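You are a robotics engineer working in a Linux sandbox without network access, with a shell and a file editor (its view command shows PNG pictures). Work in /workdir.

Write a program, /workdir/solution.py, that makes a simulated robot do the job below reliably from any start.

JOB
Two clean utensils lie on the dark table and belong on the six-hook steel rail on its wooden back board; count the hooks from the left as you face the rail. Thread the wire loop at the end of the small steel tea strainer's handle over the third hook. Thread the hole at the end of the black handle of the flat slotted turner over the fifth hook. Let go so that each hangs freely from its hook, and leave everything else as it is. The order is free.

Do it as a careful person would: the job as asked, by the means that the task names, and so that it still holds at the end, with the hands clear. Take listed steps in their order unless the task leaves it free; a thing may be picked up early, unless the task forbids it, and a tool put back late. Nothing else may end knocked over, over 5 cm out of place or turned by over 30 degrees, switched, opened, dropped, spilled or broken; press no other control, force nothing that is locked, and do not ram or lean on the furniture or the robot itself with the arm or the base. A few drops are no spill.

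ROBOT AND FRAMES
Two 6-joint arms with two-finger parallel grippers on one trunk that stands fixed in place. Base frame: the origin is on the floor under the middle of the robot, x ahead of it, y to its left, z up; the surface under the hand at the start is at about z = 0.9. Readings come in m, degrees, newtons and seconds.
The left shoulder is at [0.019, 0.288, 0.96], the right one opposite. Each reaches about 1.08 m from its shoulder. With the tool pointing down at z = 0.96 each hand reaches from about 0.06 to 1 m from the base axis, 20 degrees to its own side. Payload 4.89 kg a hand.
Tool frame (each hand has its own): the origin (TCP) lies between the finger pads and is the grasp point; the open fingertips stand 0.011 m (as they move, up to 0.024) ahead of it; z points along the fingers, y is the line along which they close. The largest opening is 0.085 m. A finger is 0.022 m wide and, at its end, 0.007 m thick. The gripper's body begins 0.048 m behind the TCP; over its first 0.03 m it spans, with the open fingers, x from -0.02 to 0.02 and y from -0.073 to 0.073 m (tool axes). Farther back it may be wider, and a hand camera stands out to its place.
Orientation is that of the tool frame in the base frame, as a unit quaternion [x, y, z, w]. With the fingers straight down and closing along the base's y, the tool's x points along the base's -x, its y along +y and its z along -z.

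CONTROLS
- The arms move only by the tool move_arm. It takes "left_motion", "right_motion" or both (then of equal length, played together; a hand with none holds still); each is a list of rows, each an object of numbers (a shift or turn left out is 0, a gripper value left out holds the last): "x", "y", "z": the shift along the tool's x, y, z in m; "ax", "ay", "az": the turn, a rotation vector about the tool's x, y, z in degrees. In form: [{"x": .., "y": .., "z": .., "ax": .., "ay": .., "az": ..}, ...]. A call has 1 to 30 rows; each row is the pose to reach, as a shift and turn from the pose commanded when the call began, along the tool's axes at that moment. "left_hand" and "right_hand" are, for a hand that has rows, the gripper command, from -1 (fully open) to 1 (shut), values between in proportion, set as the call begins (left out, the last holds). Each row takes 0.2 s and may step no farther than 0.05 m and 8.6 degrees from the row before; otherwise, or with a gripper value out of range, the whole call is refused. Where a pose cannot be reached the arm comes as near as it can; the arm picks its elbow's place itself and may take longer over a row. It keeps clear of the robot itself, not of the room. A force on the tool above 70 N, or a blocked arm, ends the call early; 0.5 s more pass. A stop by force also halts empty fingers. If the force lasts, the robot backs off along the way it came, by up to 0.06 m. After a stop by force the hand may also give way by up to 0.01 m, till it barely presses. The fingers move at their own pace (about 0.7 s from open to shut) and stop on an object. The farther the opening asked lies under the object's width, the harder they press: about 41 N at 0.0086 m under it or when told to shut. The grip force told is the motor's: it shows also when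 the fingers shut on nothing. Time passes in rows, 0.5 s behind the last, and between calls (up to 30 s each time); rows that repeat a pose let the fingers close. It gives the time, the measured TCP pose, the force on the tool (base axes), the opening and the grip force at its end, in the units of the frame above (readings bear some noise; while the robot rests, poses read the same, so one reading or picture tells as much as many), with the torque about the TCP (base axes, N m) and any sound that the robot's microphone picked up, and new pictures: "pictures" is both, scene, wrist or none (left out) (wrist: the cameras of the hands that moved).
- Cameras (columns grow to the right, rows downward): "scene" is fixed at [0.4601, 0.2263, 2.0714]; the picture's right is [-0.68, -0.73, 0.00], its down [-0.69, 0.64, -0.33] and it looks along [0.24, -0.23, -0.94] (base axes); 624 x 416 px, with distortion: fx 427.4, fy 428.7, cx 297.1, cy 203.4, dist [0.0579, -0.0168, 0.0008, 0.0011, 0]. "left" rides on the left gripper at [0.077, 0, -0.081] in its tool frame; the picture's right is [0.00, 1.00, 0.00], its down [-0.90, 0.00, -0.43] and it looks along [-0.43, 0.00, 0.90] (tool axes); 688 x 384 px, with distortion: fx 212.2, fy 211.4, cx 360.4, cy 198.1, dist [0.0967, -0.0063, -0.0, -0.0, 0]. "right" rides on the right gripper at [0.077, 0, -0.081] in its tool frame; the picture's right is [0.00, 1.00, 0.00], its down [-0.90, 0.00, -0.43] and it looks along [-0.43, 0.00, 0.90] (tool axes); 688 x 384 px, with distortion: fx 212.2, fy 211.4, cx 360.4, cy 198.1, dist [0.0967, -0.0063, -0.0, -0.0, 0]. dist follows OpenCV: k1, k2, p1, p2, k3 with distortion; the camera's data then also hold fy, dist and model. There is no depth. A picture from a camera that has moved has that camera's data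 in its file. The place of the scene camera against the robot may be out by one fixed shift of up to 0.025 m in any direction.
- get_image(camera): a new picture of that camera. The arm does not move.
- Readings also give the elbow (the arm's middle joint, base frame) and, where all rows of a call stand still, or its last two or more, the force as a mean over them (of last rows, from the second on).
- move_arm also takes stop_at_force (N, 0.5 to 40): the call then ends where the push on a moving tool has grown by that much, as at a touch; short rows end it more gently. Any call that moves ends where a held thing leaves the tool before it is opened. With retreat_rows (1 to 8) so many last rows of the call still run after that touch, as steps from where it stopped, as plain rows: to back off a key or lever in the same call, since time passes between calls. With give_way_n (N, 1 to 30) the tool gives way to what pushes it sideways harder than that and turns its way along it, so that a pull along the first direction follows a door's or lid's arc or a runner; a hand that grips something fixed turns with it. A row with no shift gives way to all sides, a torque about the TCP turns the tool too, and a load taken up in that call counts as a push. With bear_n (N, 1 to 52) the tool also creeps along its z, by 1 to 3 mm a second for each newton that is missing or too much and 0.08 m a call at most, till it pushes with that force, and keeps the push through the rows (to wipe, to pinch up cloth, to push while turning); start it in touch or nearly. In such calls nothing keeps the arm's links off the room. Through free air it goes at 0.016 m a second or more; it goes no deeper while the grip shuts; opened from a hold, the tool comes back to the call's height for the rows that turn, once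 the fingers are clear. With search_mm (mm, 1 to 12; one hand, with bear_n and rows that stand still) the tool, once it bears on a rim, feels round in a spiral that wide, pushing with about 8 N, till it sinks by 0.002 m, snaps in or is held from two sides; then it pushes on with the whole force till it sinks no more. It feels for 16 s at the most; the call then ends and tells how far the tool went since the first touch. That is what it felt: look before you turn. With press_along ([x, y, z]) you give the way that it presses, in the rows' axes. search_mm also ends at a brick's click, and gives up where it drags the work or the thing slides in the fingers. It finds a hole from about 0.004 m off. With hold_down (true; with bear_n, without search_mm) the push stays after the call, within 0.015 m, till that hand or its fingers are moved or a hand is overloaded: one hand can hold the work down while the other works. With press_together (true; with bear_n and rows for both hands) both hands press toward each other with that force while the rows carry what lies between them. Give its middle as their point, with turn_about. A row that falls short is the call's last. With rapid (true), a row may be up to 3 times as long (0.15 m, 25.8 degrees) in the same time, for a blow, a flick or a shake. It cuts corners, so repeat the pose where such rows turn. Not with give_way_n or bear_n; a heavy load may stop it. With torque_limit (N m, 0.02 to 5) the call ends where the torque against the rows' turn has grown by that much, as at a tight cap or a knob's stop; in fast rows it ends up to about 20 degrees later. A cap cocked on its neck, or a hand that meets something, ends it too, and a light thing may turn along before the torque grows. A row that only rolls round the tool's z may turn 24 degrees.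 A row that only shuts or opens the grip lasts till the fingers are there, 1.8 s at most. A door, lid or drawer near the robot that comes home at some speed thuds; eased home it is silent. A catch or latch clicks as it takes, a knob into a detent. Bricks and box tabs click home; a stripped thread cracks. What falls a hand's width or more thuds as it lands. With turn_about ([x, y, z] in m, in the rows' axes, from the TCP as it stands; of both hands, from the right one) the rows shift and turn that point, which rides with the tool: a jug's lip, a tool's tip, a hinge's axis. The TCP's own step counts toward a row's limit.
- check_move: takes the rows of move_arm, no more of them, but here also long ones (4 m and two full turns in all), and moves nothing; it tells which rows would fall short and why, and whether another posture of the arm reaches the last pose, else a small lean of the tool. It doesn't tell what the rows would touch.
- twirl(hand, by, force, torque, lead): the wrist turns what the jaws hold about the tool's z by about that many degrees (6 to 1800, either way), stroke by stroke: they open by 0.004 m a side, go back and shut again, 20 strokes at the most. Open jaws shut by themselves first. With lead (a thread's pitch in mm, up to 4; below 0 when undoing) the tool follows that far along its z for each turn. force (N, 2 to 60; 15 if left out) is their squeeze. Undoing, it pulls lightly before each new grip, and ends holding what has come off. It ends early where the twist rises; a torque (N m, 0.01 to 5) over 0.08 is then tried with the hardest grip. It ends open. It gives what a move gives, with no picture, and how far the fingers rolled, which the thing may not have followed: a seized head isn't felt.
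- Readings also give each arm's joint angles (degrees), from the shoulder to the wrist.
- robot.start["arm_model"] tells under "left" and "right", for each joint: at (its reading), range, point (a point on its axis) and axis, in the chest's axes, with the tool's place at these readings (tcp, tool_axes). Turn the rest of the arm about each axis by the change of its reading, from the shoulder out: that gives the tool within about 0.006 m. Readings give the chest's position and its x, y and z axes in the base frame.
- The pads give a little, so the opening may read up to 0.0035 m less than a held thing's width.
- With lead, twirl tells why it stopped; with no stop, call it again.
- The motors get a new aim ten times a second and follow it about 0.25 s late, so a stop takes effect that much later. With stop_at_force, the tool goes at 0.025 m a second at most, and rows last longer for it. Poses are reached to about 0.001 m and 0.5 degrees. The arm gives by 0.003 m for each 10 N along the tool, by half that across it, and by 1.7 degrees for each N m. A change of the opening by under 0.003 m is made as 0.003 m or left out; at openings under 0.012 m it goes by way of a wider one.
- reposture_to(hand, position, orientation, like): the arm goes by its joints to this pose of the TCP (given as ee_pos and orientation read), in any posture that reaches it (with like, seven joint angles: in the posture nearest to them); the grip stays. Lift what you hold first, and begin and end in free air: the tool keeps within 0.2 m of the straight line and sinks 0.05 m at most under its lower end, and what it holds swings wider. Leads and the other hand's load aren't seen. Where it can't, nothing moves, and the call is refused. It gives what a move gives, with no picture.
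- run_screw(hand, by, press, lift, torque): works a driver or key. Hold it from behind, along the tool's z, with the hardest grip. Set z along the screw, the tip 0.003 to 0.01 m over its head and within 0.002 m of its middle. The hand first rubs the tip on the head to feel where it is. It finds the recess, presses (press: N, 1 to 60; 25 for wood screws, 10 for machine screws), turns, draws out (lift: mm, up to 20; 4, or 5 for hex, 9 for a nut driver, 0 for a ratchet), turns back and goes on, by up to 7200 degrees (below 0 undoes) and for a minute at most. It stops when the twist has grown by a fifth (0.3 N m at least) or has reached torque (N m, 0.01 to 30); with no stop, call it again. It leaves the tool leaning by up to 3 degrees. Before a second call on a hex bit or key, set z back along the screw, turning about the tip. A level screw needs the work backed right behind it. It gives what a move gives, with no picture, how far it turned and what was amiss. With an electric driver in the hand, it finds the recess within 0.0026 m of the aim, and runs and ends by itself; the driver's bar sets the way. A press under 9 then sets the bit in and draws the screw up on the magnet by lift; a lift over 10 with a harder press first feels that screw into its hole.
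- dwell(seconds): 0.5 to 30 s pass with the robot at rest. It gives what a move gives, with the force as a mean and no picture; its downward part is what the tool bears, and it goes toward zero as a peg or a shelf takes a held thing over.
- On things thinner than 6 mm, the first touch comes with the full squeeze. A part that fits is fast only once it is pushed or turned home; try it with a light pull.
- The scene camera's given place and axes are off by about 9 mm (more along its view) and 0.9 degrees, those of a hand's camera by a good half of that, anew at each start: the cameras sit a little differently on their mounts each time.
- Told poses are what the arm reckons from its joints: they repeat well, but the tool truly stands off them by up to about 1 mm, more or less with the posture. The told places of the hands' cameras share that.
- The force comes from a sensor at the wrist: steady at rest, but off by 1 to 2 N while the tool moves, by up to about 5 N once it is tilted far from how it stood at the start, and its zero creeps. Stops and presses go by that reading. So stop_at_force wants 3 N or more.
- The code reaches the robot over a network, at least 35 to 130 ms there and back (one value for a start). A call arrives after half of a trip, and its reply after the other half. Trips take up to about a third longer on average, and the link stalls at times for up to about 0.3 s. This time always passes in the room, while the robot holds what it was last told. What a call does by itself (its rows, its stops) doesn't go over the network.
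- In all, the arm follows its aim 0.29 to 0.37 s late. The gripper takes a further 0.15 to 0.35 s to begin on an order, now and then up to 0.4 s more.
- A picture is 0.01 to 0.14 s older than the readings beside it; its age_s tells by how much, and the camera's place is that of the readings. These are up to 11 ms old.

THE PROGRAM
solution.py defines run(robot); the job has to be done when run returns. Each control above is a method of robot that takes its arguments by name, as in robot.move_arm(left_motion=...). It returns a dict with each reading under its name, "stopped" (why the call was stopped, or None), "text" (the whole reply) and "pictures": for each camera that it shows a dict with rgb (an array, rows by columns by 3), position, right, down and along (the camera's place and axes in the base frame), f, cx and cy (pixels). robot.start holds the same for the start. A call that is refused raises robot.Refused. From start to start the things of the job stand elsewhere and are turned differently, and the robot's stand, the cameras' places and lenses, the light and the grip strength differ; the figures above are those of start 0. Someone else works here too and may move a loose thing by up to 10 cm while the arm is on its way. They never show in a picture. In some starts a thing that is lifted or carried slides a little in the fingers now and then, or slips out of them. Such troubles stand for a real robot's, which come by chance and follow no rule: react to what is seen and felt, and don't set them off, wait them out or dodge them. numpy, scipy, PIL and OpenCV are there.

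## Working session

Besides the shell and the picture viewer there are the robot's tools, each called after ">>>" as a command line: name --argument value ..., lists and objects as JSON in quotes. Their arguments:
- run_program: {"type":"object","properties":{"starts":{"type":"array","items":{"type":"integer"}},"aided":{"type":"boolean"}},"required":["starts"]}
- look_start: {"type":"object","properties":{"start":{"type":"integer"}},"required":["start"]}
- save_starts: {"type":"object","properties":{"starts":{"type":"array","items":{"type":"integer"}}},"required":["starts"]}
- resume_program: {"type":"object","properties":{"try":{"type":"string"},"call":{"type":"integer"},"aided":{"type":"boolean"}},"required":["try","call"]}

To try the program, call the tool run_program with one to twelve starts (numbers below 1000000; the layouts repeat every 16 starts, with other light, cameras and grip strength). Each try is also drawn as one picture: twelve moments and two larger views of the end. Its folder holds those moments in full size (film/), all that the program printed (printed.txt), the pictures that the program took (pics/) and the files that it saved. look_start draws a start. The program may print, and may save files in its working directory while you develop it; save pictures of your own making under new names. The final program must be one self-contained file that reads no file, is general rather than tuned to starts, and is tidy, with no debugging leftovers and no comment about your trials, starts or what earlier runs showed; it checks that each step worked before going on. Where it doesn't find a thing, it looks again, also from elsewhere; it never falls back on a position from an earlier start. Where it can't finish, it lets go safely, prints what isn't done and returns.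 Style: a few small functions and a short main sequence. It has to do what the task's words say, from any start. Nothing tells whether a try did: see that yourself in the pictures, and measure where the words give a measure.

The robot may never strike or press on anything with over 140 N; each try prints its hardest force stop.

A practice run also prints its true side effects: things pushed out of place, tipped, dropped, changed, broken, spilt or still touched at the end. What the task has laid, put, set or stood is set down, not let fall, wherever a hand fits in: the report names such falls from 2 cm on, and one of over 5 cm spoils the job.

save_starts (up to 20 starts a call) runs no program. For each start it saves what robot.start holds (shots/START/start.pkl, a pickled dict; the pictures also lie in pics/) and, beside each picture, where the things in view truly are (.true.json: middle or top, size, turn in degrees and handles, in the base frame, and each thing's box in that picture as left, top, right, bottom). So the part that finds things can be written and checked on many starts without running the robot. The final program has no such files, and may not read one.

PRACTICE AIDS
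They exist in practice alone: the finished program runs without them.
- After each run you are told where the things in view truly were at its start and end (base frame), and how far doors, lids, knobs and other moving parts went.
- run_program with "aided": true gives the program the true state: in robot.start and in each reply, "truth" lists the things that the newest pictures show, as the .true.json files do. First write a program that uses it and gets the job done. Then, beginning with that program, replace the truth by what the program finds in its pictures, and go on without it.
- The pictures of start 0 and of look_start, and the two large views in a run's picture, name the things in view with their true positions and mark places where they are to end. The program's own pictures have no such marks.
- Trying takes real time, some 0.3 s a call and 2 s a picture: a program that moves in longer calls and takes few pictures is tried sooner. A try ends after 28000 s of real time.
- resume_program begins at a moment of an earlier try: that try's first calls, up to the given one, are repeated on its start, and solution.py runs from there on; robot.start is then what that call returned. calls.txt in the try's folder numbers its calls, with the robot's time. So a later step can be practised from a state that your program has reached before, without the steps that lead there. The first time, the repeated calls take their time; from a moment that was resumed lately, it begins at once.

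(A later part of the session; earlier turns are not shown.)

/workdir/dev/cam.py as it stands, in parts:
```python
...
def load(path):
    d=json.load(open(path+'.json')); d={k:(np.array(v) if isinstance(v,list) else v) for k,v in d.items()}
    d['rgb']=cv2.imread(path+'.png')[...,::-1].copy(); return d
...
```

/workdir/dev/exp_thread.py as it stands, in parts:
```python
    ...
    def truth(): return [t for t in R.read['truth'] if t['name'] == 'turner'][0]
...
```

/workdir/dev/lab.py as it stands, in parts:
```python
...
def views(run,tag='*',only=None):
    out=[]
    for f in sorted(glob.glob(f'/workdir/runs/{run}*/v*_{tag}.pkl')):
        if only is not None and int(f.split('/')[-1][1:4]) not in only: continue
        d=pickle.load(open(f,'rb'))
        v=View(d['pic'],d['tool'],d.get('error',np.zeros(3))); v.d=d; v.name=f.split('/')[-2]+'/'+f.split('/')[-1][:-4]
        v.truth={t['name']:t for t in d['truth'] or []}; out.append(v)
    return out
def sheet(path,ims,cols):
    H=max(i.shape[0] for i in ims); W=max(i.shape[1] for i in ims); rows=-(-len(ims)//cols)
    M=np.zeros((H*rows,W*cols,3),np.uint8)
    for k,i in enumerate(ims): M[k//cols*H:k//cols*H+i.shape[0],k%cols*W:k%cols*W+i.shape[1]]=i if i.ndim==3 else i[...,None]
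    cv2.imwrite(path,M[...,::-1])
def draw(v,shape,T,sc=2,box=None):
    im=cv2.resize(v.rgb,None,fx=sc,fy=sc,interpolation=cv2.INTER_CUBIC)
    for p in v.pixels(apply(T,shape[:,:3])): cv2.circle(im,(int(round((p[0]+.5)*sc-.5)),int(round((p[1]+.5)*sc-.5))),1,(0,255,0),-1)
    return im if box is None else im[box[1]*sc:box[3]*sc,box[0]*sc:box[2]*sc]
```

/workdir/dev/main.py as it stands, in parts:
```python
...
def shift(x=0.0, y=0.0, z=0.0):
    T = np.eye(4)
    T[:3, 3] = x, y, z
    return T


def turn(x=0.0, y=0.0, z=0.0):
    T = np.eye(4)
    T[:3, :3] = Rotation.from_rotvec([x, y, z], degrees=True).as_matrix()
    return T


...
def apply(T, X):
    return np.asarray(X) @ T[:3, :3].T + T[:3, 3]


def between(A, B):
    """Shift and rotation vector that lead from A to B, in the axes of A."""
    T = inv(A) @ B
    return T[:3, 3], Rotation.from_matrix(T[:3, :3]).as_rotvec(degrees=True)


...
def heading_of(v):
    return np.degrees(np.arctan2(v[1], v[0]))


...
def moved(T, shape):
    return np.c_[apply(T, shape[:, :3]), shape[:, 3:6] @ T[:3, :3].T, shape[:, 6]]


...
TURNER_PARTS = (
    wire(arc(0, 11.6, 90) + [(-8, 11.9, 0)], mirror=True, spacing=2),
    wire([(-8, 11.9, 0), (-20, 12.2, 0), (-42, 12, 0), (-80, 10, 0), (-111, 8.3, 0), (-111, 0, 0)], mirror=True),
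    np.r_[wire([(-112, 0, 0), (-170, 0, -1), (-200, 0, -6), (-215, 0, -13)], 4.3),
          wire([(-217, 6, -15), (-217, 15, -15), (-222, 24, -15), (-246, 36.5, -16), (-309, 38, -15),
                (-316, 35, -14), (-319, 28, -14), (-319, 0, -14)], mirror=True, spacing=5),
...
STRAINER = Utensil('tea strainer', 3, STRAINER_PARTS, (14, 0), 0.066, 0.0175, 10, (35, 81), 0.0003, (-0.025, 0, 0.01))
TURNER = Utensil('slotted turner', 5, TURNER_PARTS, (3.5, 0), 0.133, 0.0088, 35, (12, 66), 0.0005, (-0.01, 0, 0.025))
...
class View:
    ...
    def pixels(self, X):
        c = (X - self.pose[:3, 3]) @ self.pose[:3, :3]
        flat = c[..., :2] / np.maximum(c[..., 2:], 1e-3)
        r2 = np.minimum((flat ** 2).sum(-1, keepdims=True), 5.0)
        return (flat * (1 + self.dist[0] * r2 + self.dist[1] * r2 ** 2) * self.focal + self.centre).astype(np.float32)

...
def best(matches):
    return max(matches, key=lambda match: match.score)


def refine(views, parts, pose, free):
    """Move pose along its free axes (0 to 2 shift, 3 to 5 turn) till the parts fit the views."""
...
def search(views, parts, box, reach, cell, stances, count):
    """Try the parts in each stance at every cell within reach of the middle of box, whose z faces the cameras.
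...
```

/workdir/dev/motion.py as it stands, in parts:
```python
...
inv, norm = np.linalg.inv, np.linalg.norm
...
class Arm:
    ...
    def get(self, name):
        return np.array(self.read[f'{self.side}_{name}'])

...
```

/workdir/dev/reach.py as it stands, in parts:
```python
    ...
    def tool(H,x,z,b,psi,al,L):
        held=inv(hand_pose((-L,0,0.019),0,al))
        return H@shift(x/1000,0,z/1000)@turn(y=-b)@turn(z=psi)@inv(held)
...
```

```bash
cd /workdir; python3 - <<'E'
import pickle, numpy as np
from scipy.spatial.transform import Rotation
np.set_printoptions(precision=2,suppress=True,linewidth=200)
R=pickle.load(open('runs/021_start2/replies.pkl','rb'))
for i,r in enumerate(R[47:100],47):
    M=Rotation.from_quat(r['left_orientation']).as_matrix()
    print(i,r['time'],r['tag'][:6],np.round(np.array(r['left_ee_pos'])*1000,1),np.array(r['left_contact_force']),r.get('left_mean force'),r['left_ft_torque'])
R=pickle.load(open('runs/021_start6/replies.pkl','rb'))
for i,r in enumerate(R):
    if 322<r['time']<342: print(i,r['time'],r['tag'][:6],np.round(np.array(r['left_ee_pos'])*1000,1),r['left_joint angles'],np.array(r['left_contact_force']),r['left_grip_width'],(r['stopped'] or '')[:40])
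E
diff <(sed -n '/^def thread/,/^def settle/p' dev/main_v020.py) /dev/null | cut -c3-
```

```text
47 147.4 weigh [ 688.2  144.  1288.7] [ 2.4 -7.5 -1.9] None [0.1, -0.17, 0.92]
48 150.1 weigh [ 802.7  136.  1306.5] [ 2.9 -9.  -1.4] [3.03, -9.01, -1.2] [-0.4, -0.28, 1.07]
49 152.8 weigh [ 779.1  143.3 1318.5] [ 2.8 -7.6 -1.7] [2.75, -7.7, -2.05] [0.12, -0.14, 0.94]
50 155.5 weigh [ 762.2  148.4 1338.5] [ 2.7 -4.8 -2.5] [2.61, -4.87, -2.6] [0.32, -0.07, 0.48]
51 157.4 sight [ 797.8  202.9 1357.4] [ 3.1 -5.4 -1.9] [2.79, -5.15, -1.78] [0.35, 0.04, 0.56]
52 159.7 sight [ 794.8  121.  1359.3] [ 2.7 -5.2 -1.7] [2.45, -5.28, -1.61] [0.36, 0.05, 0.55]
53 161.4 thread [ 808.3  150.7 1360.1] [ 1.9 -5.5 -1.7] None [0.37, -0.02, 0.59]
54 162.4 thread [ 812.9  151.1 1355.1] [ 2.3 -5.3 -1.3] None [0.36, 0.04, 0.58]
55 163.3 thread [ 812.9  151.  1355. ] [ 1.9 -5.  -1.2] None [0.34, 0.02, 0.55]
56 164.2 thread [ 814.2  150.7 1353.6] [ 2.  -4.8 -1.3] None [0.33, 0.02, 0.52]
57 165.1 thread [ 814.   150.7 1353.9] [ 1.8 -4.9 -1.2] None [0.33, 0.02, 0.53]
58 166.1 thread [ 814.1  150.7 1353.8] [ 1.5 -4.6 -1. ] None [0.32, 0.02, 0.51]
59 167.0 thread [ 814.1  150.7 1353.9] [ 1.3 -4.7 -1.3] None [0.33, -0.02, 0.52]
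60 167.9 thread [ 814.1  150.7 1353.9] [ 1.5 -4.8 -1.1] None [0.33, 0.01, 0.52]
61 168.8 thread [ 814.1  150.7 1353.9] [ 1.6 -4.7 -1.2] None [0.32, 0.0, 0.51]
62 169.7 thread [ 814.1  150.7 1353.9] [ 1.7 -4.7 -1.4] None [0.32, 0.0, 0.51]
63 170.6 thread [ 814.1  150.7 1353.9] [ 1.5 -4.9 -1.5] [1.61, -4.74, -1.16] [0.33, -0.03, 0.54]
64 171.5 thread [ 814.1  150.7 1353.9] [ 1.7 -4.8 -1.2] None [0.33, 0.01, 0.53]
65 172.4 thread [ 814.1  150.7 1353.9] [ 1.8 -4.8 -1.3] None [0.33, 0.01, 0.52]
66 173.3 thread [ 814.1  150.7 1353.9] [ 1.6 -4.7 -1.3] None [0.33, 0.01, 0.52]
67 174.2 thread [ 813.7  150.5 1355. ] [ 2.2 -5.3 -1.8] None [0.37, -0.01, 0.57]
68 175.2 thread [ 808.6  150.8 1359.7] [ 1.6 -5.6 -1.8] None [0.4, -0.05, 0.61]
69 176.5 hang [ 748.4  150.8 1360.1] [ 2.7 -5.2 -1.4] None [0.37, 0.08, 0.55]
70 178.4 weigh [ 685.3  146.4 1287.5] [ 3.4 -7.4 -1. ] None [0.12, -0.04, 0.93]
71 181.1 weigh [ 799.5  139.  1305.4] [ 2.7 -8.8 -1.7] [2.55, -8.75, -1.48] [-0.39, -0.31, 1.04]
72 183.8 weigh [ 776.3  146.1 1317.4] [ 3.4 -6.8 -1. ] [3.5, -6.74, -1.42] [0.11, -0.03, 0.82]
73 186.5 weigh [ 759.   151.5 1337.7] [ 2.2 -5.  -1.5] [2.11, -5.04, -1.76] [0.36, 0.02, 0.53]
74 188.4 sight [ 794.1  205.9 1357.2] [ 2.5 -5.1 -1.5] [2.54, -5.28, -1.29] [0.35, 0.03, 0.53]
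75 190.6 sight [ 794.   122.3 1357. ] [ 2.1 -5.3 -2. ] [2.44, -5.69, -1.86] [0.36, -0.04, 0.57]
76 192.4 thread [ 809.6  150.9 1359.8] [ 2.7 -5.1 -1.2] None [0.36, 0.07, 0.53]
77 193.3 thread [ 814.6  150.5 1354.8] [ 2.9 -5.1 -2.1] None [0.34, 0.0, 0.52]
78 194.2 thread [ 814.5  150.5 1354.8] [ 2.7 -4.9 -2. ] None [0.34, 0.0, 0.51]
79 195.2 thread [ 815.4  151.2 1353.6] [ 2.4 -5.3 -2. ] None [0.36, -0.03, 0.56]
80 196.1 thread [ 815.7  151.1 1352.7] [ 1.6 -5.  -1.8] None [0.34, -0.06, 0.54]
81 197.0 thread [ 816.3  150.3 1351. ] [ 2.2 -5.6 -1.6] None [0.39, 0.01, 0.62]
82 197.9 thread [ 817.8  150.1 1351.2] [ 2.4 -5.3 -1.3] None [0.37, 0.05, 0.57]
83 198.8 thread [ 817.5  150.  1349.7] [ 2.8 -4.9 -1.2] None [0.35, 0.1, 0.51]
84 199.8 thread [ 817.7  150.5 1349.9] [ 1.2 -4.9 -1.4] None [0.35, 0.08, 0.46]
85 200.7 thread [ 817.9  150.2 1349.2] [-1.4 -4.1 -1.6] None [0.31, -0.13, 0.52]
86 201.6 thread [ 818.1  150.4 1348. ] [ 2.  -5.2 -1.7] None [0.36, -0.01, 0.59]
87 202.6 thread [ 818.3  150.9 1348.2] [ 0.3 -5.4 -2.1] None [0.38, -0.03, 0.53]
88 203.5 thread [ 818.3  150.9 1348.3] [ 0.  -5.3 -1.7] None [0.36, -0.02, 0.51]
89 204.3 thread [ 818.4  150.8 1348.1] [-1.8 -4.6 -1.4] None [0.34, -0.11, 0.53]
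90 205.2 thread [ 818.6  151.5 1347.7] [ 0.4 -5.1 -1.7] None [0.33, -0.08, 0.49]
91 206.2 thread [ 818.6  151.5 1347.7] [ 0.3 -4.9 -1.4] None [0.33, -0.08, 0.5]
92 207.1 thread [ 818.5  151.1 1346.9] [ 0.2 -4.4 -1.1] None [0.35, -0.07, 0.64]
93 208.1 thread [ 818.6  151.1 1345.8] [-1.7 -4.2 -0.5] None [0.32, -0.14, 0.56]
94 209.0 thread [ 818.6  151.6 1345.1] [-0.6 -5.2 -1.4] None [0.36, -0.07, 0.53]
95 209.9 thread [ 818.6  151.6 1345.1] [-0.6 -5.3 -1.5] None [0.36, -0.1, 0.53]
96 210.8 thread [ 818.6  151.6 1345.1] [-0.5 -5.3 -1.6] None [0.36, -0.12, 0.54]
97 211.7 thread [ 818.5  151.5 1344.1] [ 2.1 -5.1 -1. ] None [0.36, 0.09, 0.54]
98 212.6 thread [ 818.6  151.5 1343.9] [-1.7 -4.2 -1.1] None [0.33, -0.1, 0.56]
99 213.6 thread [ 818.6  151.5 1343.9] [-1.2 -4.2 -0.9] None [0.34, -0.03, 0.55]
163 322.5 thread [ 754.8   -4.1 1294.9] [24.9, 23.2, 0.0, 78.4, 174.1, 99.9, 167.8] [ 5.4 -1.  -3.4] 0.008 
164 323.6 thread [ 757.3   -7.6 1288.1] [25.5, 24.8, 0.0, 79.1, 179.3, 101.6, 168.1] [ 5.7 -0.6 -3.5] 0.008 
165 324.6 thread [ 761.5  -11.3 1281.4] [26.1, 27.0, 0.0, 79.2, 184.8, 103.4, 167.8] [ 5.8 -0.5 -3.9] 0.008 
166 325.9 thread [ 766.6  -13.9 1274.5] [26.6, 29.3, 0.0, 78.8, 190.0, 105.0, 168.0] [ 6.2 -0.4 -3.5] 0.008 
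167 327.0 thread [ 770.5  -18.8 1268.2] [27.4, 31.9, 0.0, 77.9, 194.9, 107.0, 168.2] [ 6.4 -0.3 -3.7] 0.008 
168 328.0 thread [ 775.9  -22.4 1261.9] [27.6, 34.5, 0.0, 76.7, 199.5, 107.9, 168.1] [ 6.5 -0.4 -3.6] 0.008 
169 329.2 thread [ 780.7  -26.1 1256.2] [28.3, 37.7, 0.0, 74.6, 204.3, 110.1, 167.4] [ 6.9 -0.2 -3.8] 0.008 
170 330.2 thread [ 786.6  -30.  1250.7] [28.8, 40.7, 0.0, 72.0, 208.0, 111.7, 167.7] [ 7.7 -0.2 -4.2] 0.008 
171 331.3 thread [ 793.   -35.9 1244. ] [29.5, 44.5, 0.0, 68.3, 211.7, 114.0, 167.9] [ 7.8  0.  -4.2] 0.008 
172 332.4 thread [ 800.8  -40.5 1239.7] [29.7, 48.1, 0.0, 64.4, 214.9, 114.7, 167.8] [ 8.   0.  -4.3] 0.008 
173 335.8 thread [ 795.5  -39.2 1227.4] [29.8, 48.1, 0.0, 66.2, 216.8, 114.8, 167.7] [ 8.1  0.  -3.1] 0.0 
174 336.6 leave [ 789.4  -38.9 1227.2] [30.1, 47.5, 0.0, 67.5, 217.4, 115.0, 167.6] [ 8.9  0.1 -3.7] 0.0 stopped in row 1 (left hand): the held t
175 338.8 leave [ 595.8   -0.7 1263.6] [33.1, 10.0, 0.0, 104.2, 191.4, 107.7, 168.0] [ 6.1 -0.8 -2.9] 0.0 
176 340.9 leave [ 586.    19.8 1311.6] [26.1, 0.1, 0.0, 92.8, 148.8, 91.5, 167.8] [ 3.8 -1.5 -2.7] 0.0 
36d0
def thread(arm, utensil, hook, held, idle):
    """Lower the eye over the tip and turn it round the bend, yielding to the hook at every step.

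    idle gives the force that the wrist reads at each tilt in free air. True if the hook then bears a pull on
    the handle; otherwise the eye is taken back the way it came."""
    tilt, last = utensil.tilts
    place = apply(turn(y=-tilt), [0, 0, 0.012])
    trail, blocked = [offer(arm, hook, held, place + (-0.02, 0, 0.003), tilt)], 0
    arm.go(trail[0], step=0.01)
    for _ in range(80):
        trail.append(offer(arm, hook, held, place, tilt))
        arm.move(trail[-1], step=0.008, stop_at_force=20)
        axes = (arm.pose() @ held)[:3, :3]
        force = (arm.read('contact_force') - idle(tilt)) @ axes
        blocked = blocked + 1 if force[2] > 1.5 and place[2] > -0.004 else 0
        TRACE.append(np.r_[place * 1000, tilt, force])  #DBG
        if not arm.holds(utensil) or blocked > 4 or norm(force) > 15:
            break
        if tilt == last and place[0] > 0.011:
            pulled = shift(*-0.012 * axes[:, 0]) @ arm.aim
            stopped = not arm.move(pulled, step=0.001, stop_at_force=4)
            dbg('threaded', trace(), 'pull', stopped, between(trail[-1], arm.aim)[0] * 1000)  #DBG
            if stopped and arm.holds(utensil):
                return True
            break
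        give = np.clip((force - (0, 0, 2.5)) * (0.0002, 0.8 * utensil.give, utensil.give), -0.0015, 0.0015)
        place = place + hook[:3, :3].T @ axes @ give
        if place[2] < -0.008 or tilt > utensil.tilts[0]:
            tilt = min(last, tilt + 3)
    dbg('not threaded', trace(True))  #DBG
    for pose in trail[::-2] + trail[:1]:
        arm.move(pose, step=0.008, stop_at_force=25)
    return False


def settle(arm, utensil, hook, held):
```

```bash
cd /workdir; cat runs/021_start7/printed.txt runs/021_start8/printed.txt | cut -c1-400; python3 - <<'E'
import pickle,glob,numpy as np
for s in sorted(int(f.split('/')[1]) for f in glob.glob('shots/*/start.pkl')):
    d=pickle.load(open(f'shots/{s}/start.pkl','rb'))
    print(s,d['right_ee_pos'],d['right_joint angles'],np.round(d['arm_model']['right']['point'][0],3),d['chest position'],'L',d['left_ee_pos'])
E
```

```text
! 5.4 [-0.2 23.2 -7. ] [-0.1 -0.5 -0.1] [-46.3 -26.3 0. 75.3 49.3 89.6 -46.4] [ 0.3 -0.3 -0.2] 85.1 stopped in row 15 (right hand): the arm was blocked (upper arm on something outside); the commanded pose is now the measured one
Stopped: stopped in row 15 (right hand): the arm was blocked (upper arm on something outside); the commanded pose is now the measured one.
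Not done: the tea strainer does not hang on hook 3.
Not done: the slotted turner does not hang on hook 5.
! 3.9 [-2.5 5.2 -1.9] [-0.3 -0.2 -0. ] [-49.4 -25.8 0. 76. 50. 89.6 -49.5] [ 0.1 0.2 -0.1] 85.1 stopped in row 15 (right hand): the arm was blocked; the commanded pose is now the measured one
Stopped: stopped in row 15 (right hand): the arm was blocked; the commanded pose is now the measured one.
Not done: the tea strainer does not hang on hook 3.
Not done: the slotted turner does not hang on hook 5.
0 [0.3618, -0.1404, 1.4564] [23.7, 7.8, 0.0, 28.1, 36.1, 90.0, 23.8] [ 0.06 -0.42  0.  ] [0.0, -0.0001, 0.96] L [0.3351, 0.1956, 1.4352]
1 [0.3652, -0.1287, 1.4344] [25.1, 5.4, 0.0, 36.1, 41.5, 89.9, 25.0] [ 0.06 -0.42  0.  ] [0.0001, 0.0001, 0.9599] L [0.3208, 0.2183, 1.4349]
2 [0.3767, -0.0917, 1.4343] [28.9, 11.4, 0.0, 28.7, 40.0, 90.0, 29.0] [ 0.06 -0.42  0.  ] [-0.0001, -0.0, 0.96] L [0.3289, 0.2056, 1.4351]
3 [0.3741, -0.1038, 1.435] [27.7, 9.4, 0.0, 31.3, 40.7, 90.0, 27.7] [ 0.06 -0.42  0.  ] [-0.0, -0.0, 0.9601] L [0.3555, 0.155, 1.4349]
4 [0.5127, -0.2818, 1.2293] [0.5, -3.8, 0.0, 80.9, 77.1, 90.0, 0.5] [ 0.06 -0.42  0.  ] [-0.0, 0.0, 0.9599] L [0.3147, 0.2272, 1.4571]
6 [0.3603, -0.1459, 1.4347] [23.2, 3.0, 0.0, 38.8, 41.9, 90.0, 23.3] [ 0.06 -0.42  0.  ] [0.0001, -0.0001, 0.9601] L [0.3415, 0.1844, 1.4347]
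7 [0.352, -0.1636, 1.4347] [21.1, 0.4, 0.0, 41.6, 42.0, 90.0, 21.2] [ 0.06 -0.42  0.  ] [-0.0002, -0.0001, 0.9601] L [0.3526, 0.1622, 1.435]
8 [0.4419, -0.1731, 1.4577] [15.8, 18.5, 0.0, 12.3, 30.7, 90.0, 15.8] [ 0.06 -0.42  0.  ] [-0.0002, 0.0, 0.9599] L [0.3509, 0.1656, 1.4347]
9 [0.3575, -0.1507, 1.4343] [22.6, 2.2, 0.0, 39.7, 41.9, 90.0, 22.6] [ 0.06 -0.42  0.  ] [0.0001, -0.0, 0.9599] L [0.363, 0.1368, 1.4348]
10 [0.3573, -0.1514, 1.4599] [22.6, 6.9, 0.0, 28.4, 35.3, 90.0, 22.6] [ 0.06 -0.42  0.  ] [-0.0001, -0.0001, 0.96] L [0.3562, 0.1542, 1.4349]
11 [0.4564, -0.128, 1.4344] [20.7, 19.6, 0.0, 16.5, 36.1, 90.1, 20.5] [ 0.06 -0.42  0.  ] [0.0, 0.0001, 0.96] L [0.3502, 0.1671, 1.4352]
12 [0.5134, -0.2817, 1.2297] [0.5, -3.8, 0.0, 80.9, 77.2, 89.8, 0.5] [ 0.06 -0.42  0.  ] [-0.0002, -0.0001, 0.96] L [0.3015, 0.2441, 1.4352]
13 [0.3738, -0.104, 1.4346] [27.7, 9.4, 0.0, 31.3, 40.6, 90.0, 27.7] [ 0.06 -0.42  0.  ] [-0.0002, 0.0001, 0.9599] L [0.3328, 0.1978, 1.435]
15 [0.3591, -0.1472, 1.4344] [23.1, 2.8, 0.0, 39.0, 41.8, 90.0, 23.0] [ 0.06 -0.42  0.  ] [-0.0, -0.0001, 0.9599] L [0.3436, 0.1805, 1.435]
```

View /workdir/runs/021_start8/film.png

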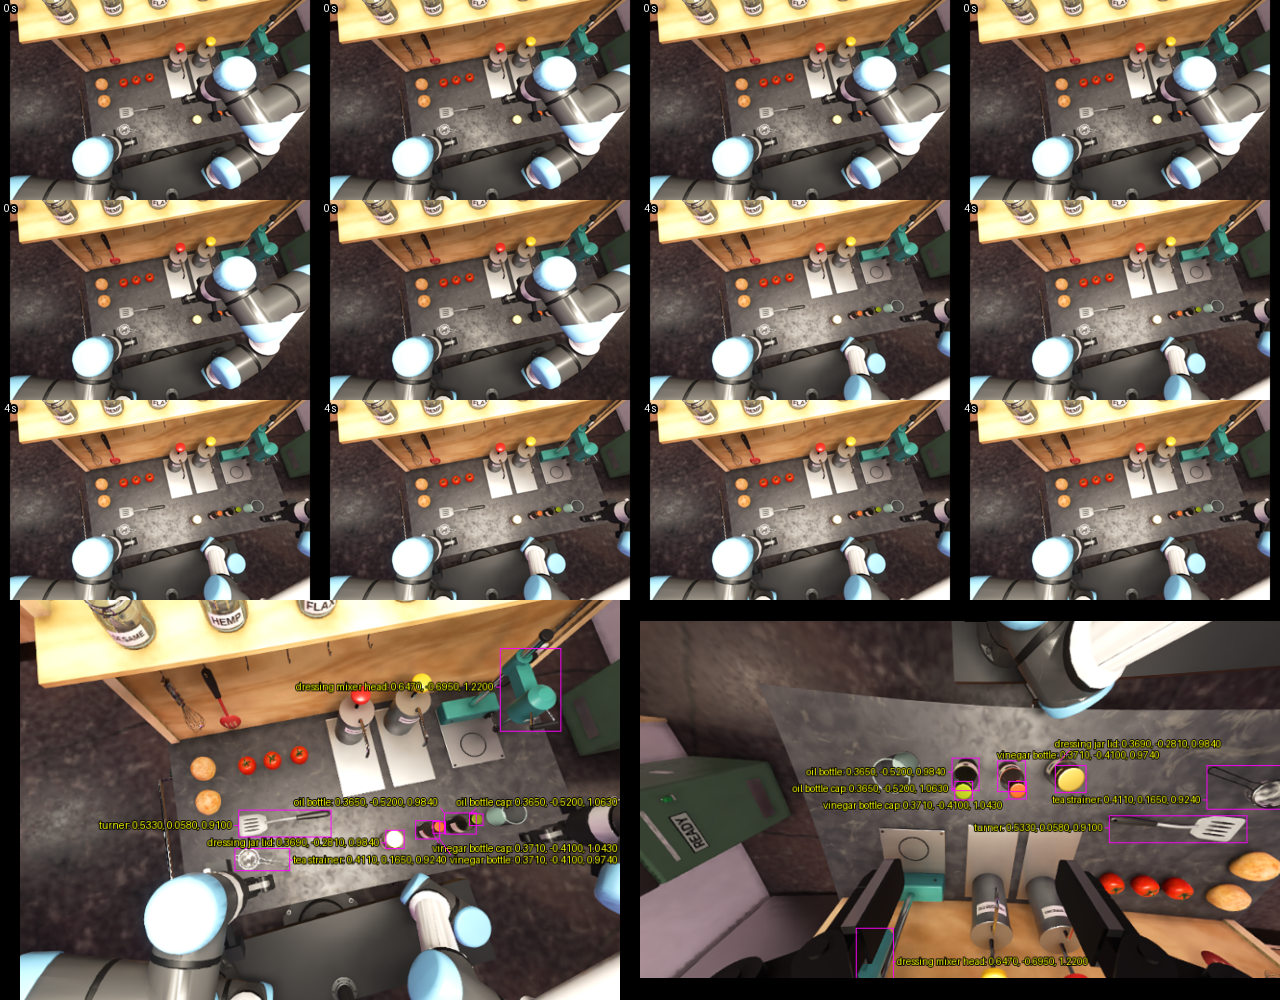

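```bash
cd /workdir/dev; cat > t9.py <<'E'
from lab import *
import itertools
from multiprocessing import Pool
NOM={'s':shift(z=0.004)@turn(x=180)@turn(y=24)@shift(0.066),'t':shift(z=0.0125)@turn(x=180)@turn(y=38.5)@shift(0.133)}
def truth_eye(v,k):
    t=v.truth['turner' if k=='t' else 'tea strainer']; Ti=inv(v.tool)
    c,h=apply(Ti,t['centre']),apply(Ti,t['handles'][0]); a=heading_of((h-c)[::2])
    if k=='t': return shift(*c)@turn(x=180)@turn(y=a-0.3)@shift(0.155,0,-0.003)@turn(y=3.5)
    return shift(*h)@turn(x=180)@turn(y=a+0.3)@shift(0.043)
def fit(v,u,held,free,zr):
    grip=v.tool@held@shift(-u.back)
    parts=[moved(shift(u.back),p) for p in u.parts[:2]]
    poses=search([v],parts,grip,(0.03,0.003,zr),0.001,[grip@turn(y=p) for p in range(-25,26)],3)
    s,p=best(refine([v],parts,p,free) for p in poses)
    return s,inv(v.tool)@p@shift(u.back)
def job(a):
    run,n=a
    v=views(run+'/',only=[n]) if 0 else [x for x in views(run,only=[n]) if x.name.startswith(run+'/')]
    v=v[0]; k='t' if v.d['w']<0.012 else 's'; u=TURNER if k=='t' else STRAINER
    G=truth_eye(v,k); out=f'{v.name[9:]:22s} {k} true {np.hstack(between(NOM[k]@shift(-u.back),G@shift(-u.back)))[[0,2,4]]*[1000,1000,1]}'
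    for free,zr in (([0,1,4],0),([0,1,2,4],0.008)):
        t0=time.time(); s,T=fit(v,u,NOM[k],free,zr)
        out+=f' | {s:.2f} {np.hstack(between(G,T))[[0,1,2,4]]*[1000,1000,1000,1]}'
    return out+f' {time.time()-t0:.1f}s'
if __name__=='__main__':
    J=[('021_start2',n) for n in (23,24,25,27,28,29,30,32,47,48,49,50,51,52)]+[('021_start1',n) for n in (20,21,25,28,32,33,37,53,54,58,89,90,91,93,95,97,101,102,104,105)]+[('021_start6',n) for n in (22,23,25,39,40,41,43)]+[('021_start12',n) for n in (16,17,20)]
    with Pool(8) as P:
        for l in P.map(job,J): print(l)
E
nproc; OMP_NUM_THREADS=1 python3 t9.py
```

```text
2
2/v023_sight           s true [ 1.3 -2.8 -0.7] | 0.97 [-1.7  0.5  0.6  2.2] | 0.97 [-2.2  0.4  1.2 -2.3] 0.8s
2/v024_sight           s true [ 0.6 -2.7  0.6] | 0.97 [-0.8 -0.2  2.6  0.4] | 0.97 [-1.4 -0.2  3.6 -4.7] 0.7s
2/v025_thread          s true [ 0.8 -2.6  0.3] | 1.02 [-0.6  0.7  1.7  2.1] | 1.02 [-0.2  0.7  0.7  3. ] 0.8s
2/v027_sight           s true [ 0.6 -2.7  0.2] | 0.95 [-1.1 -0.1  2.4  0.3] | 0.95 [-1.2 -0.1  2.4 -1.1] 0.6s
2/v028_thread          s true [ 0.8 -3.4 -0.6] | 0.99 [-0.6  0.3  0.8  3.7] | 0.99 [-0.5  0.3  0.7  3.7] 0.5s
2/v029_thread          s true [ 0.6 -2.6 -0.3] | 0.99 [-0.5 -0.   1.2  2.6] | 0.99 [-0.6 -0.   1.3  2.2] 0.5s
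2/v030_thread          s true [ 1.  -2.6  0.6] | 0.98 [-1.5 -0.4  2.6  1.4] | 0.98 [-1.3 -0.4  2.   0.5] 0.7s
2/v032_thread          s true [ 0.6 -3.  -0.1] | 1.03 [-0.5  0.4  1.1  1.6] | 1.03 [-0.3  0.4  0.9  3.3] 0.6s
2/v047_sight           t true [ 0.9 -1.7  0.2] | 1.34 [-1.6 -0.4  3.7 -0.7] | 1.36 [-1.7 -0.4  3.6 -1.9] 0.6s
2/v048_sight           t true [ 0.6 -1.8  0.3] | 1.34 [-1.3  0.1  3.8 -0.9] | 1.36 [-1.3  0.1  3.6 -2. ] 1.1s
2/v049_thread          t true [ 0.8 -2.3  0. ] | 1.21 [-0.7  0.2  3.1 -0.4] | 1.21 [0.3 0.2 2.4 0.2] 0.6s
2/v050_thread          t true [ 1.2 -1.6  0.1] | 1.25 [-0.2 -0.2  1.4  0.7] | 1.29 [-1.9 -0.3  2.2 -2.8] 0.9s
2/v051_thread          t true [ 1.1 -1.9  0.4] | 1.17 [-1.8  0.2  4.5 -1.1] | 1.18 [-1.7  0.2  4.3 -1.5] 1.3s
2/v052_thread          t true [ 0.1 -1.9 -0.8] | 1.18 [-1.2  0.5  3.2 -0.4] | 1.21 [-0.8  0.4  2.6 -2. ] 0.9s
1/v020_sight           s true [ 0.7 -3.  -5.2] | 1.05 [-0.1 -0.1  2.2  0.7] | 1.05 [ 0.2 -0.   1.4  0.8] 0.5s
1/v021_thread          s true [ 1.2 -3.2 -6. ] | 0.95 [-1.  -0.4  0.2  2.7] | 0.96 [ 0.4 -0.3 -2.7  7.8] 0.6s
1/v025_thread          s true [ 0.7 -3.2 -4.9] | 0.94 [ 1.   0.1 -1.4  5.6] | 0.95 [ 1.2  0.1 -0.9 12. ] 0.9s
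1/v028_thread          s true [ 1.2 -2.9 -4.6] | 0.94 [-1.  -0.7  2.   1.2] | 0.95 [-0.1 -0.7  0.5  4.1] 0.8s
1/v032_sight           s true [ -4.7  -8.2 -11.5] | 1.02 [ 1.4 -0.4 -3.3 10.5] | 1.04 [ 0.2 -0.5  1.2  3. ] 0.8s
1/v033_thread          s true [ -4.7  -7.9 -11.3] | 0.95 [ 0.7 -0.1 -1.7  8.2] | 0.95 [ 0.9 -0.1 -2.  10. ] 0.4s
1/v037_thread          s true [ -4.5  -8.2 -12. ] | 0.95 [ 0.6  0.  -2.   8.8] | 0.95 [ 0.6  0.  -1.8 10.4] 0.4s
1/v053_sight           s true [ -8.   -9.3 -14.7] | 0.98 [ 0.7 -0.1 -1.3  9.1] | 0.97 [ 0.8 -0.  -2.1 11.1] 1.0s
1/v054_thread          s true [ -7.7  -9.3 -15.7] | 0.98 [ 0.4  0.5 -3.3 10.9] | 0.98 [ 0.7  0.5 -4.2 14.5] 0.4s
1/v058_thread          s true [ -7.3  -8.9 -14.2] | 0.93 [ 0.5 -0.3 -1.8  9.3] | 0.93 [ 0.6 -0.3 -2.1 10.4] 0.4s
1/v089_sight           t true [-2.6 -6.6 -1.7] | 1.24 [1.  0.2 2.1 1.9] | 1.33 [-0.6  0.2  2.6 -3.5] 1.3s
1/v090_sight           t true [-2.9 -6.1 -1.2] | 1.23 [ 5.   0.5 -0.5  2.8] | 1.30 [-0.3  0.5  3.1 -2.4] 0.9s
1/v091_thread          t true [-2.6 -6.1 -1.7] | 1.18 [ 1.2 -0.   1.2  2.2] | 1.24 [-0.8  0.   2.2 -1.4] 1.2s
1/v093_thread          t true [-2.5 -7.  -4.8] | 1.14 [ 1.2 -0.2  0.8  2.7] | 1.22 [-0.7 -0.1  1.5 -2.5] 1.0s
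1/v095_thread          t true [-2.8 -6.9 -6.8] | 1.21 [ 5.6  0.3 -2.7  3.8] | 1.26 [-0.5  0.3  1.4 -3.7] 0.5s
1/v097_sight           t true [-2.7 -7.  -6.7] | 1.24 [1.6 0.6 1.3 2.3] | 1.29 [-0.8  0.6  2.7 -1.8] 1.1s
1/v101_sight           t true [-2.7 -7.3 -7.8] | 1.13 [-0.9  0.1  3.1  2.2] | 1.13 [-0.7  0.1  2.6  0.9] 1.0s
1/v102_thread          t true [ -3.4 -11.6 -13. ] | 0.75 [-0.7 -0.4 -0.4  5.9] | 0.76 [-1.  -0.4  0.1  0.1] 1.1s
1/v104_thread          t true [ -3.4 -11.9 -12.9] | 0.75 [ 1.7 -0.3 -0.1  5. ] | 0.78 [-0.7 -0.3  1.2  0.1] 0.8s
1/v105_thread          t true [ -3.3 -12.4 -14.7] | 0.64 [-0.4 -0.9 -1.6  6.2] | 0.61 [ 1.  -0.8 -1.8  3.7] 0.9s
6/v022_sight           s true [-0.8 -3.9 -3.1] | 1.01 [-0.7 -0.8  2.9  0.9] | 1.01 [ 1.9 -0.8 -3.7 17.9] 0.6s
6/v023_thread          s true [-0.8 -3.3 -2.7] | 0.99 [ 0.4 -1.1 -2.3  4.8] | 0.99 [-0.2 -1.  -0.2  0.6] 0.4s
6/v025_thread          s true [-1.  -3.6 -3.7] | 1.00 [ 1.5 -0.6 -4.2 11. ] | 1.00 [ 1.5 -0.6 -4.3 12.1] 0.6s
6/v039_sight           t true [ -8.7 -12.1  -7.7] | 1.19 [ 2.2 -1.  -0.2  5.2] | 1.27 [ 2.  -1.  -0.6  1.2] 0.2s
6/v040_sight           t true [ -8.8 -11.9  -7.9] | 1.17 [ 2.4 -0.8 -0.7  5.3] | 1.21 [ 2.4 -0.7 -1.   3.1] 0.8s
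6/v041_thread          t true [ -9.4 -17.9 -14.8] | 1.10 [ 4.4 -2.  -4.   8.9] | 1.12 [ 4.2 -1.9 -4.   7.2] 0.2s
6/v043_thread          t true [ -9.1 -17.2 -14.3] | 1.11 [ 3.9 -1.  -2.6  8.2] | 1.13 [ 3.7 -1.  -2.6  6.6] 0.4s
12/v016_sight          s true [-8.1 -8.9 -8.2] | 0.96 [ 0.2  0.7 -1.7 10. ] | 0.97 [-0.   0.8 -1.   6.9] 0.1s
12/v017_thread         s true [ -9.2 -10.1  -9. ] | 0.93 [ 1.1  0.8 -1.5 10.6] | 0.97 [0.4 0.8 0.7 3.2] 0.3s
12/v020_thread         s true [ -9.5 -10.2 -10.3] | 0.93 [0.5 0.3 0.9 8.1] | 0.93 [ 0.5  0.4 -0.2  4.1] 0.1s
```

```bash
cd /workdir/dev; cat > t10.py <<'E'
from t9 import *
def fitA(v,u,held,ahead,zr,lo=-25):
    arm=u.back*(1-ahead)
    grip=v.tool@held@shift(-arm)
    parts=[moved(shift(arm),p) for p in u.parts[:2]]
    poses=search([v],parts,grip,(0.03,0.003,zr),0.001,[grip@turn(y=p) for p in range(lo,11)],3)
    s,p=best(refine([v],u.parts[:2],p@shift(arm),[0,1,2,4]) for p in poses)
    return s,inv(v.tool)@p
def job(a):
    run,n=a
    v=[x for x in views(run,only=[n]) if x.name.startswith(run+'/')][0]; k='t' if v.d['w']<0.012 else 's'; u=TURNER if k=='t' else STRAINER
    G=truth_eye(v,k); out=f'{v.name[9:]:15s} {k} true {np.hstack(between(NOM[k]@shift(-u.back),G@shift(-u.back)))[[0,2,4]]*[1000,1000,1]}'
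    E=[]
    for ahead,zr in ((0,0),(0.35,0)):
        s,T=fitA(v,u,NOM[k]@shift(z=-0.002),ahead,zr); e=np.hstack(between(G,T))[[0,1,2,4]]*[1000,1000,1000,1]; E.append(e)
        out+=f' | {s:.2f} {e}'
    return out,k,E
J=[('021_start2',n) for n in (23,24,25,27,28,29,30,32,47,48,49,50,51,52)]+[('021_start1',n) for n in (20,21,25,28,32,33,37,53,54,58,89,90,91,93,95,97,101,102,104,105)]+[('021_start6',n) for n in (22,23,25,39,40,41,43)]+[('021_start12',n) for n in (16,17,20)]
if __name__=='__main__':
    with Pool(2) as P: R=P.map(job,J)
    for l,k,E in R:
        if k=='t': print(l)
    for kk in 'st':
        A=np.array([E for l,k,E in R if k==kk]); print(kk,'mean',A.mean(0),'sd',A.std(0),'min',A.min(0),'max',A.max(0))
E
OMP_NUM_THREADS=1 python3 t10.py
```

```text
2/v047_sight    t true [ 0.9 -1.7  0.2] | 1.37 [-1.6 -0.4  3.4 -2.5] | 1.37 [-1.5 -0.5  3.2 -3. ]
2/v048_sight    t true [ 0.6 -1.8  0.3] | 1.35 [-1.2  0.1  3.5 -2.4] | 1.35 [-1.2  0.1  3.5 -2.4]
2/v049_thread   t true [ 0.8 -2.3  0. ] | 1.26 [-1.4  0.2  3.2 -3. ] | 1.26 [-1.3  0.2  3.1 -3.1]
2/v050_thread   t true [ 1.2 -1.6  0.1] | 1.30 [-1.8 -0.3  2.1 -3.1] | 1.30 [-1.8 -0.3  2.1 -3.3]
2/v051_thread   t true [ 1.1 -1.9  0.4] | 1.20 [-1.4  0.2  4.  -2.6] | 1.20 [-1.4  0.2  4.  -2.7]
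2/v052_thread   t true [ 0.1 -1.9 -0.8] | 1.21 [-0.8  0.4  2.6 -2.1] | 1.20 [-0.8  0.4  2.6 -2.2]
1/v089_sight    t true [-2.6 -6.6 -1.7] | 1.35 [-0.6  0.3  2.4 -4.4] | 1.36 [-0.5  0.3  2.4 -4.7]
1/v090_sight    t true [-2.9 -6.1 -1.2] | 1.33 [-0.4  0.5  2.7 -4.8] | 1.34 [-0.4  0.5  2.8 -4.5]
1/v091_thread   t true [-2.6 -6.1 -1.7] | 1.30 [-0.7  0.   1.7 -4.6] | 1.29 [-0.8  0.   1.8 -4.2]
1/v093_thread   t true [-2.5 -7.  -4.8] | 1.26 [-0.9 -0.1  1.4 -4.7] | 1.26 [-0.8 -0.1  1.3 -4.7]
1/v095_thread   t true [-2.8 -6.9 -6.8] | 1.26 [-0.7  0.3  1.6 -4.1] | 1.26 [-0.8  0.3  1.6 -4.2]
1/v097_sight    t true [-2.7 -7.  -6.7] | 1.32 [-0.9  0.6  2.5 -3.9] | 1.32 [-0.9  0.6  2.5 -4.2]
1/v101_sight    t true [-2.7 -7.3 -7.8] | 1.11 [-0.7  0.2  2.1 -1.9] | 1.12 [-0.6  0.2  2.  -1.5]
1/v102_thread   t true [ -3.4 -11.6 -13. ] | 0.76 [-1.2 -0.4  0.4 -1.3] | 0.77 [-1.8 -0.4  0.7 -3.2]
1/v104_thread   t true [ -3.4 -11.9 -12.9] | 0.79 [-1.4 -0.3  1.6 -2.5] | 0.79 [-1.3 -0.3  1.6 -2.5]
1/v105_thread   t true [ -3.3 -12.4 -14.7] | 0.64 [-1.2 -0.8 -1.   1.4] | 0.65 [-1.5 -0.8 -0.8  0.8]
6/v039_sight    t true [ -8.7 -12.1  -7.7] | 1.28 [ 1.4 -1.  -0.2 -0.7] | 1.28 [ 1.2 -1.  -0.  -1.6]
6/v040_sight    t true [ -8.8 -11.9  -7.9] | 1.22 [ 2.2 -0.7 -1.1  1.6] | 1.23 [ 1.5 -0.7 -0.5 -0.6]
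6/v041_thread   t true [ -9.4 -17.9 -14.8] | 1.17 [ 2.3 -1.9 -2.4  0.3] | 1.16 [ 3.2 -1.9 -3.3  2.7]
6/v043_thread   t true [ -9.1 -17.2 -14.3] | 1.18 [ 2.9 -0.9 -2.2  2.6] | 1.18 [ 2.9 -0.9 -2.3  2.5]
s mean [[-0.1 -0.   0.2  2.4]
 [-0.2 -0.   0.1  2.5]] sd [[0.9 0.5 1.9 4.4]
 [1.  0.5 2.1 5.5]] min [[-2.6 -1.  -3.5 -4.8]
 [-2.6 -1.  -3.4 -6.6]] max [[ 1.3  0.8  3.2 10.8]
 [ 1.4  0.8  4.  11.3]]
t mean [[-0.4 -0.2  1.4 -2.1]
 [-0.4 -0.2  1.4 -2.3]] sd [[1.4 0.6 1.8 2.1]
 [1.4 0.6 1.9 2.1]] min [[-1.8 -1.9 -2.4 -4.8]
 [-1.8 -1.9 -3.3 -4.7]] max [[2.9 0.6 4.  2.6]
 [3.2 0.6 4.  2.7]]
```

```bash
cd /workdir/dev; cat > t11.py <<'E'
from t10 import *
ims=[]
for run,n in (('021_start6',40),('021_start6',41),('021_start6',43),('021_start6',44),('021_start2',49),('021_start2',50)):
    v=[x for x in views(run,only=[n]) if x.name.startswith(run+'/')][0]
    s,T=fitA(v,TURNER,NOM['t'],0,0)
    p=v.pixels(apply(v.tool@T,[[0,0,0]]))[0].astype(int)
    box=(p[0]-42,0,p[0]+42,250)
    im=draw(v,np.vstack(TURNER_PARTS[:2]),v.tool@T,3,box)
    ims.append((255*(im/255.)**0.6).astype(np.uint8))
sheet('/workdir/view/a.png',ims,6)
E
python3 t11.py
```

```text
(no output)
```

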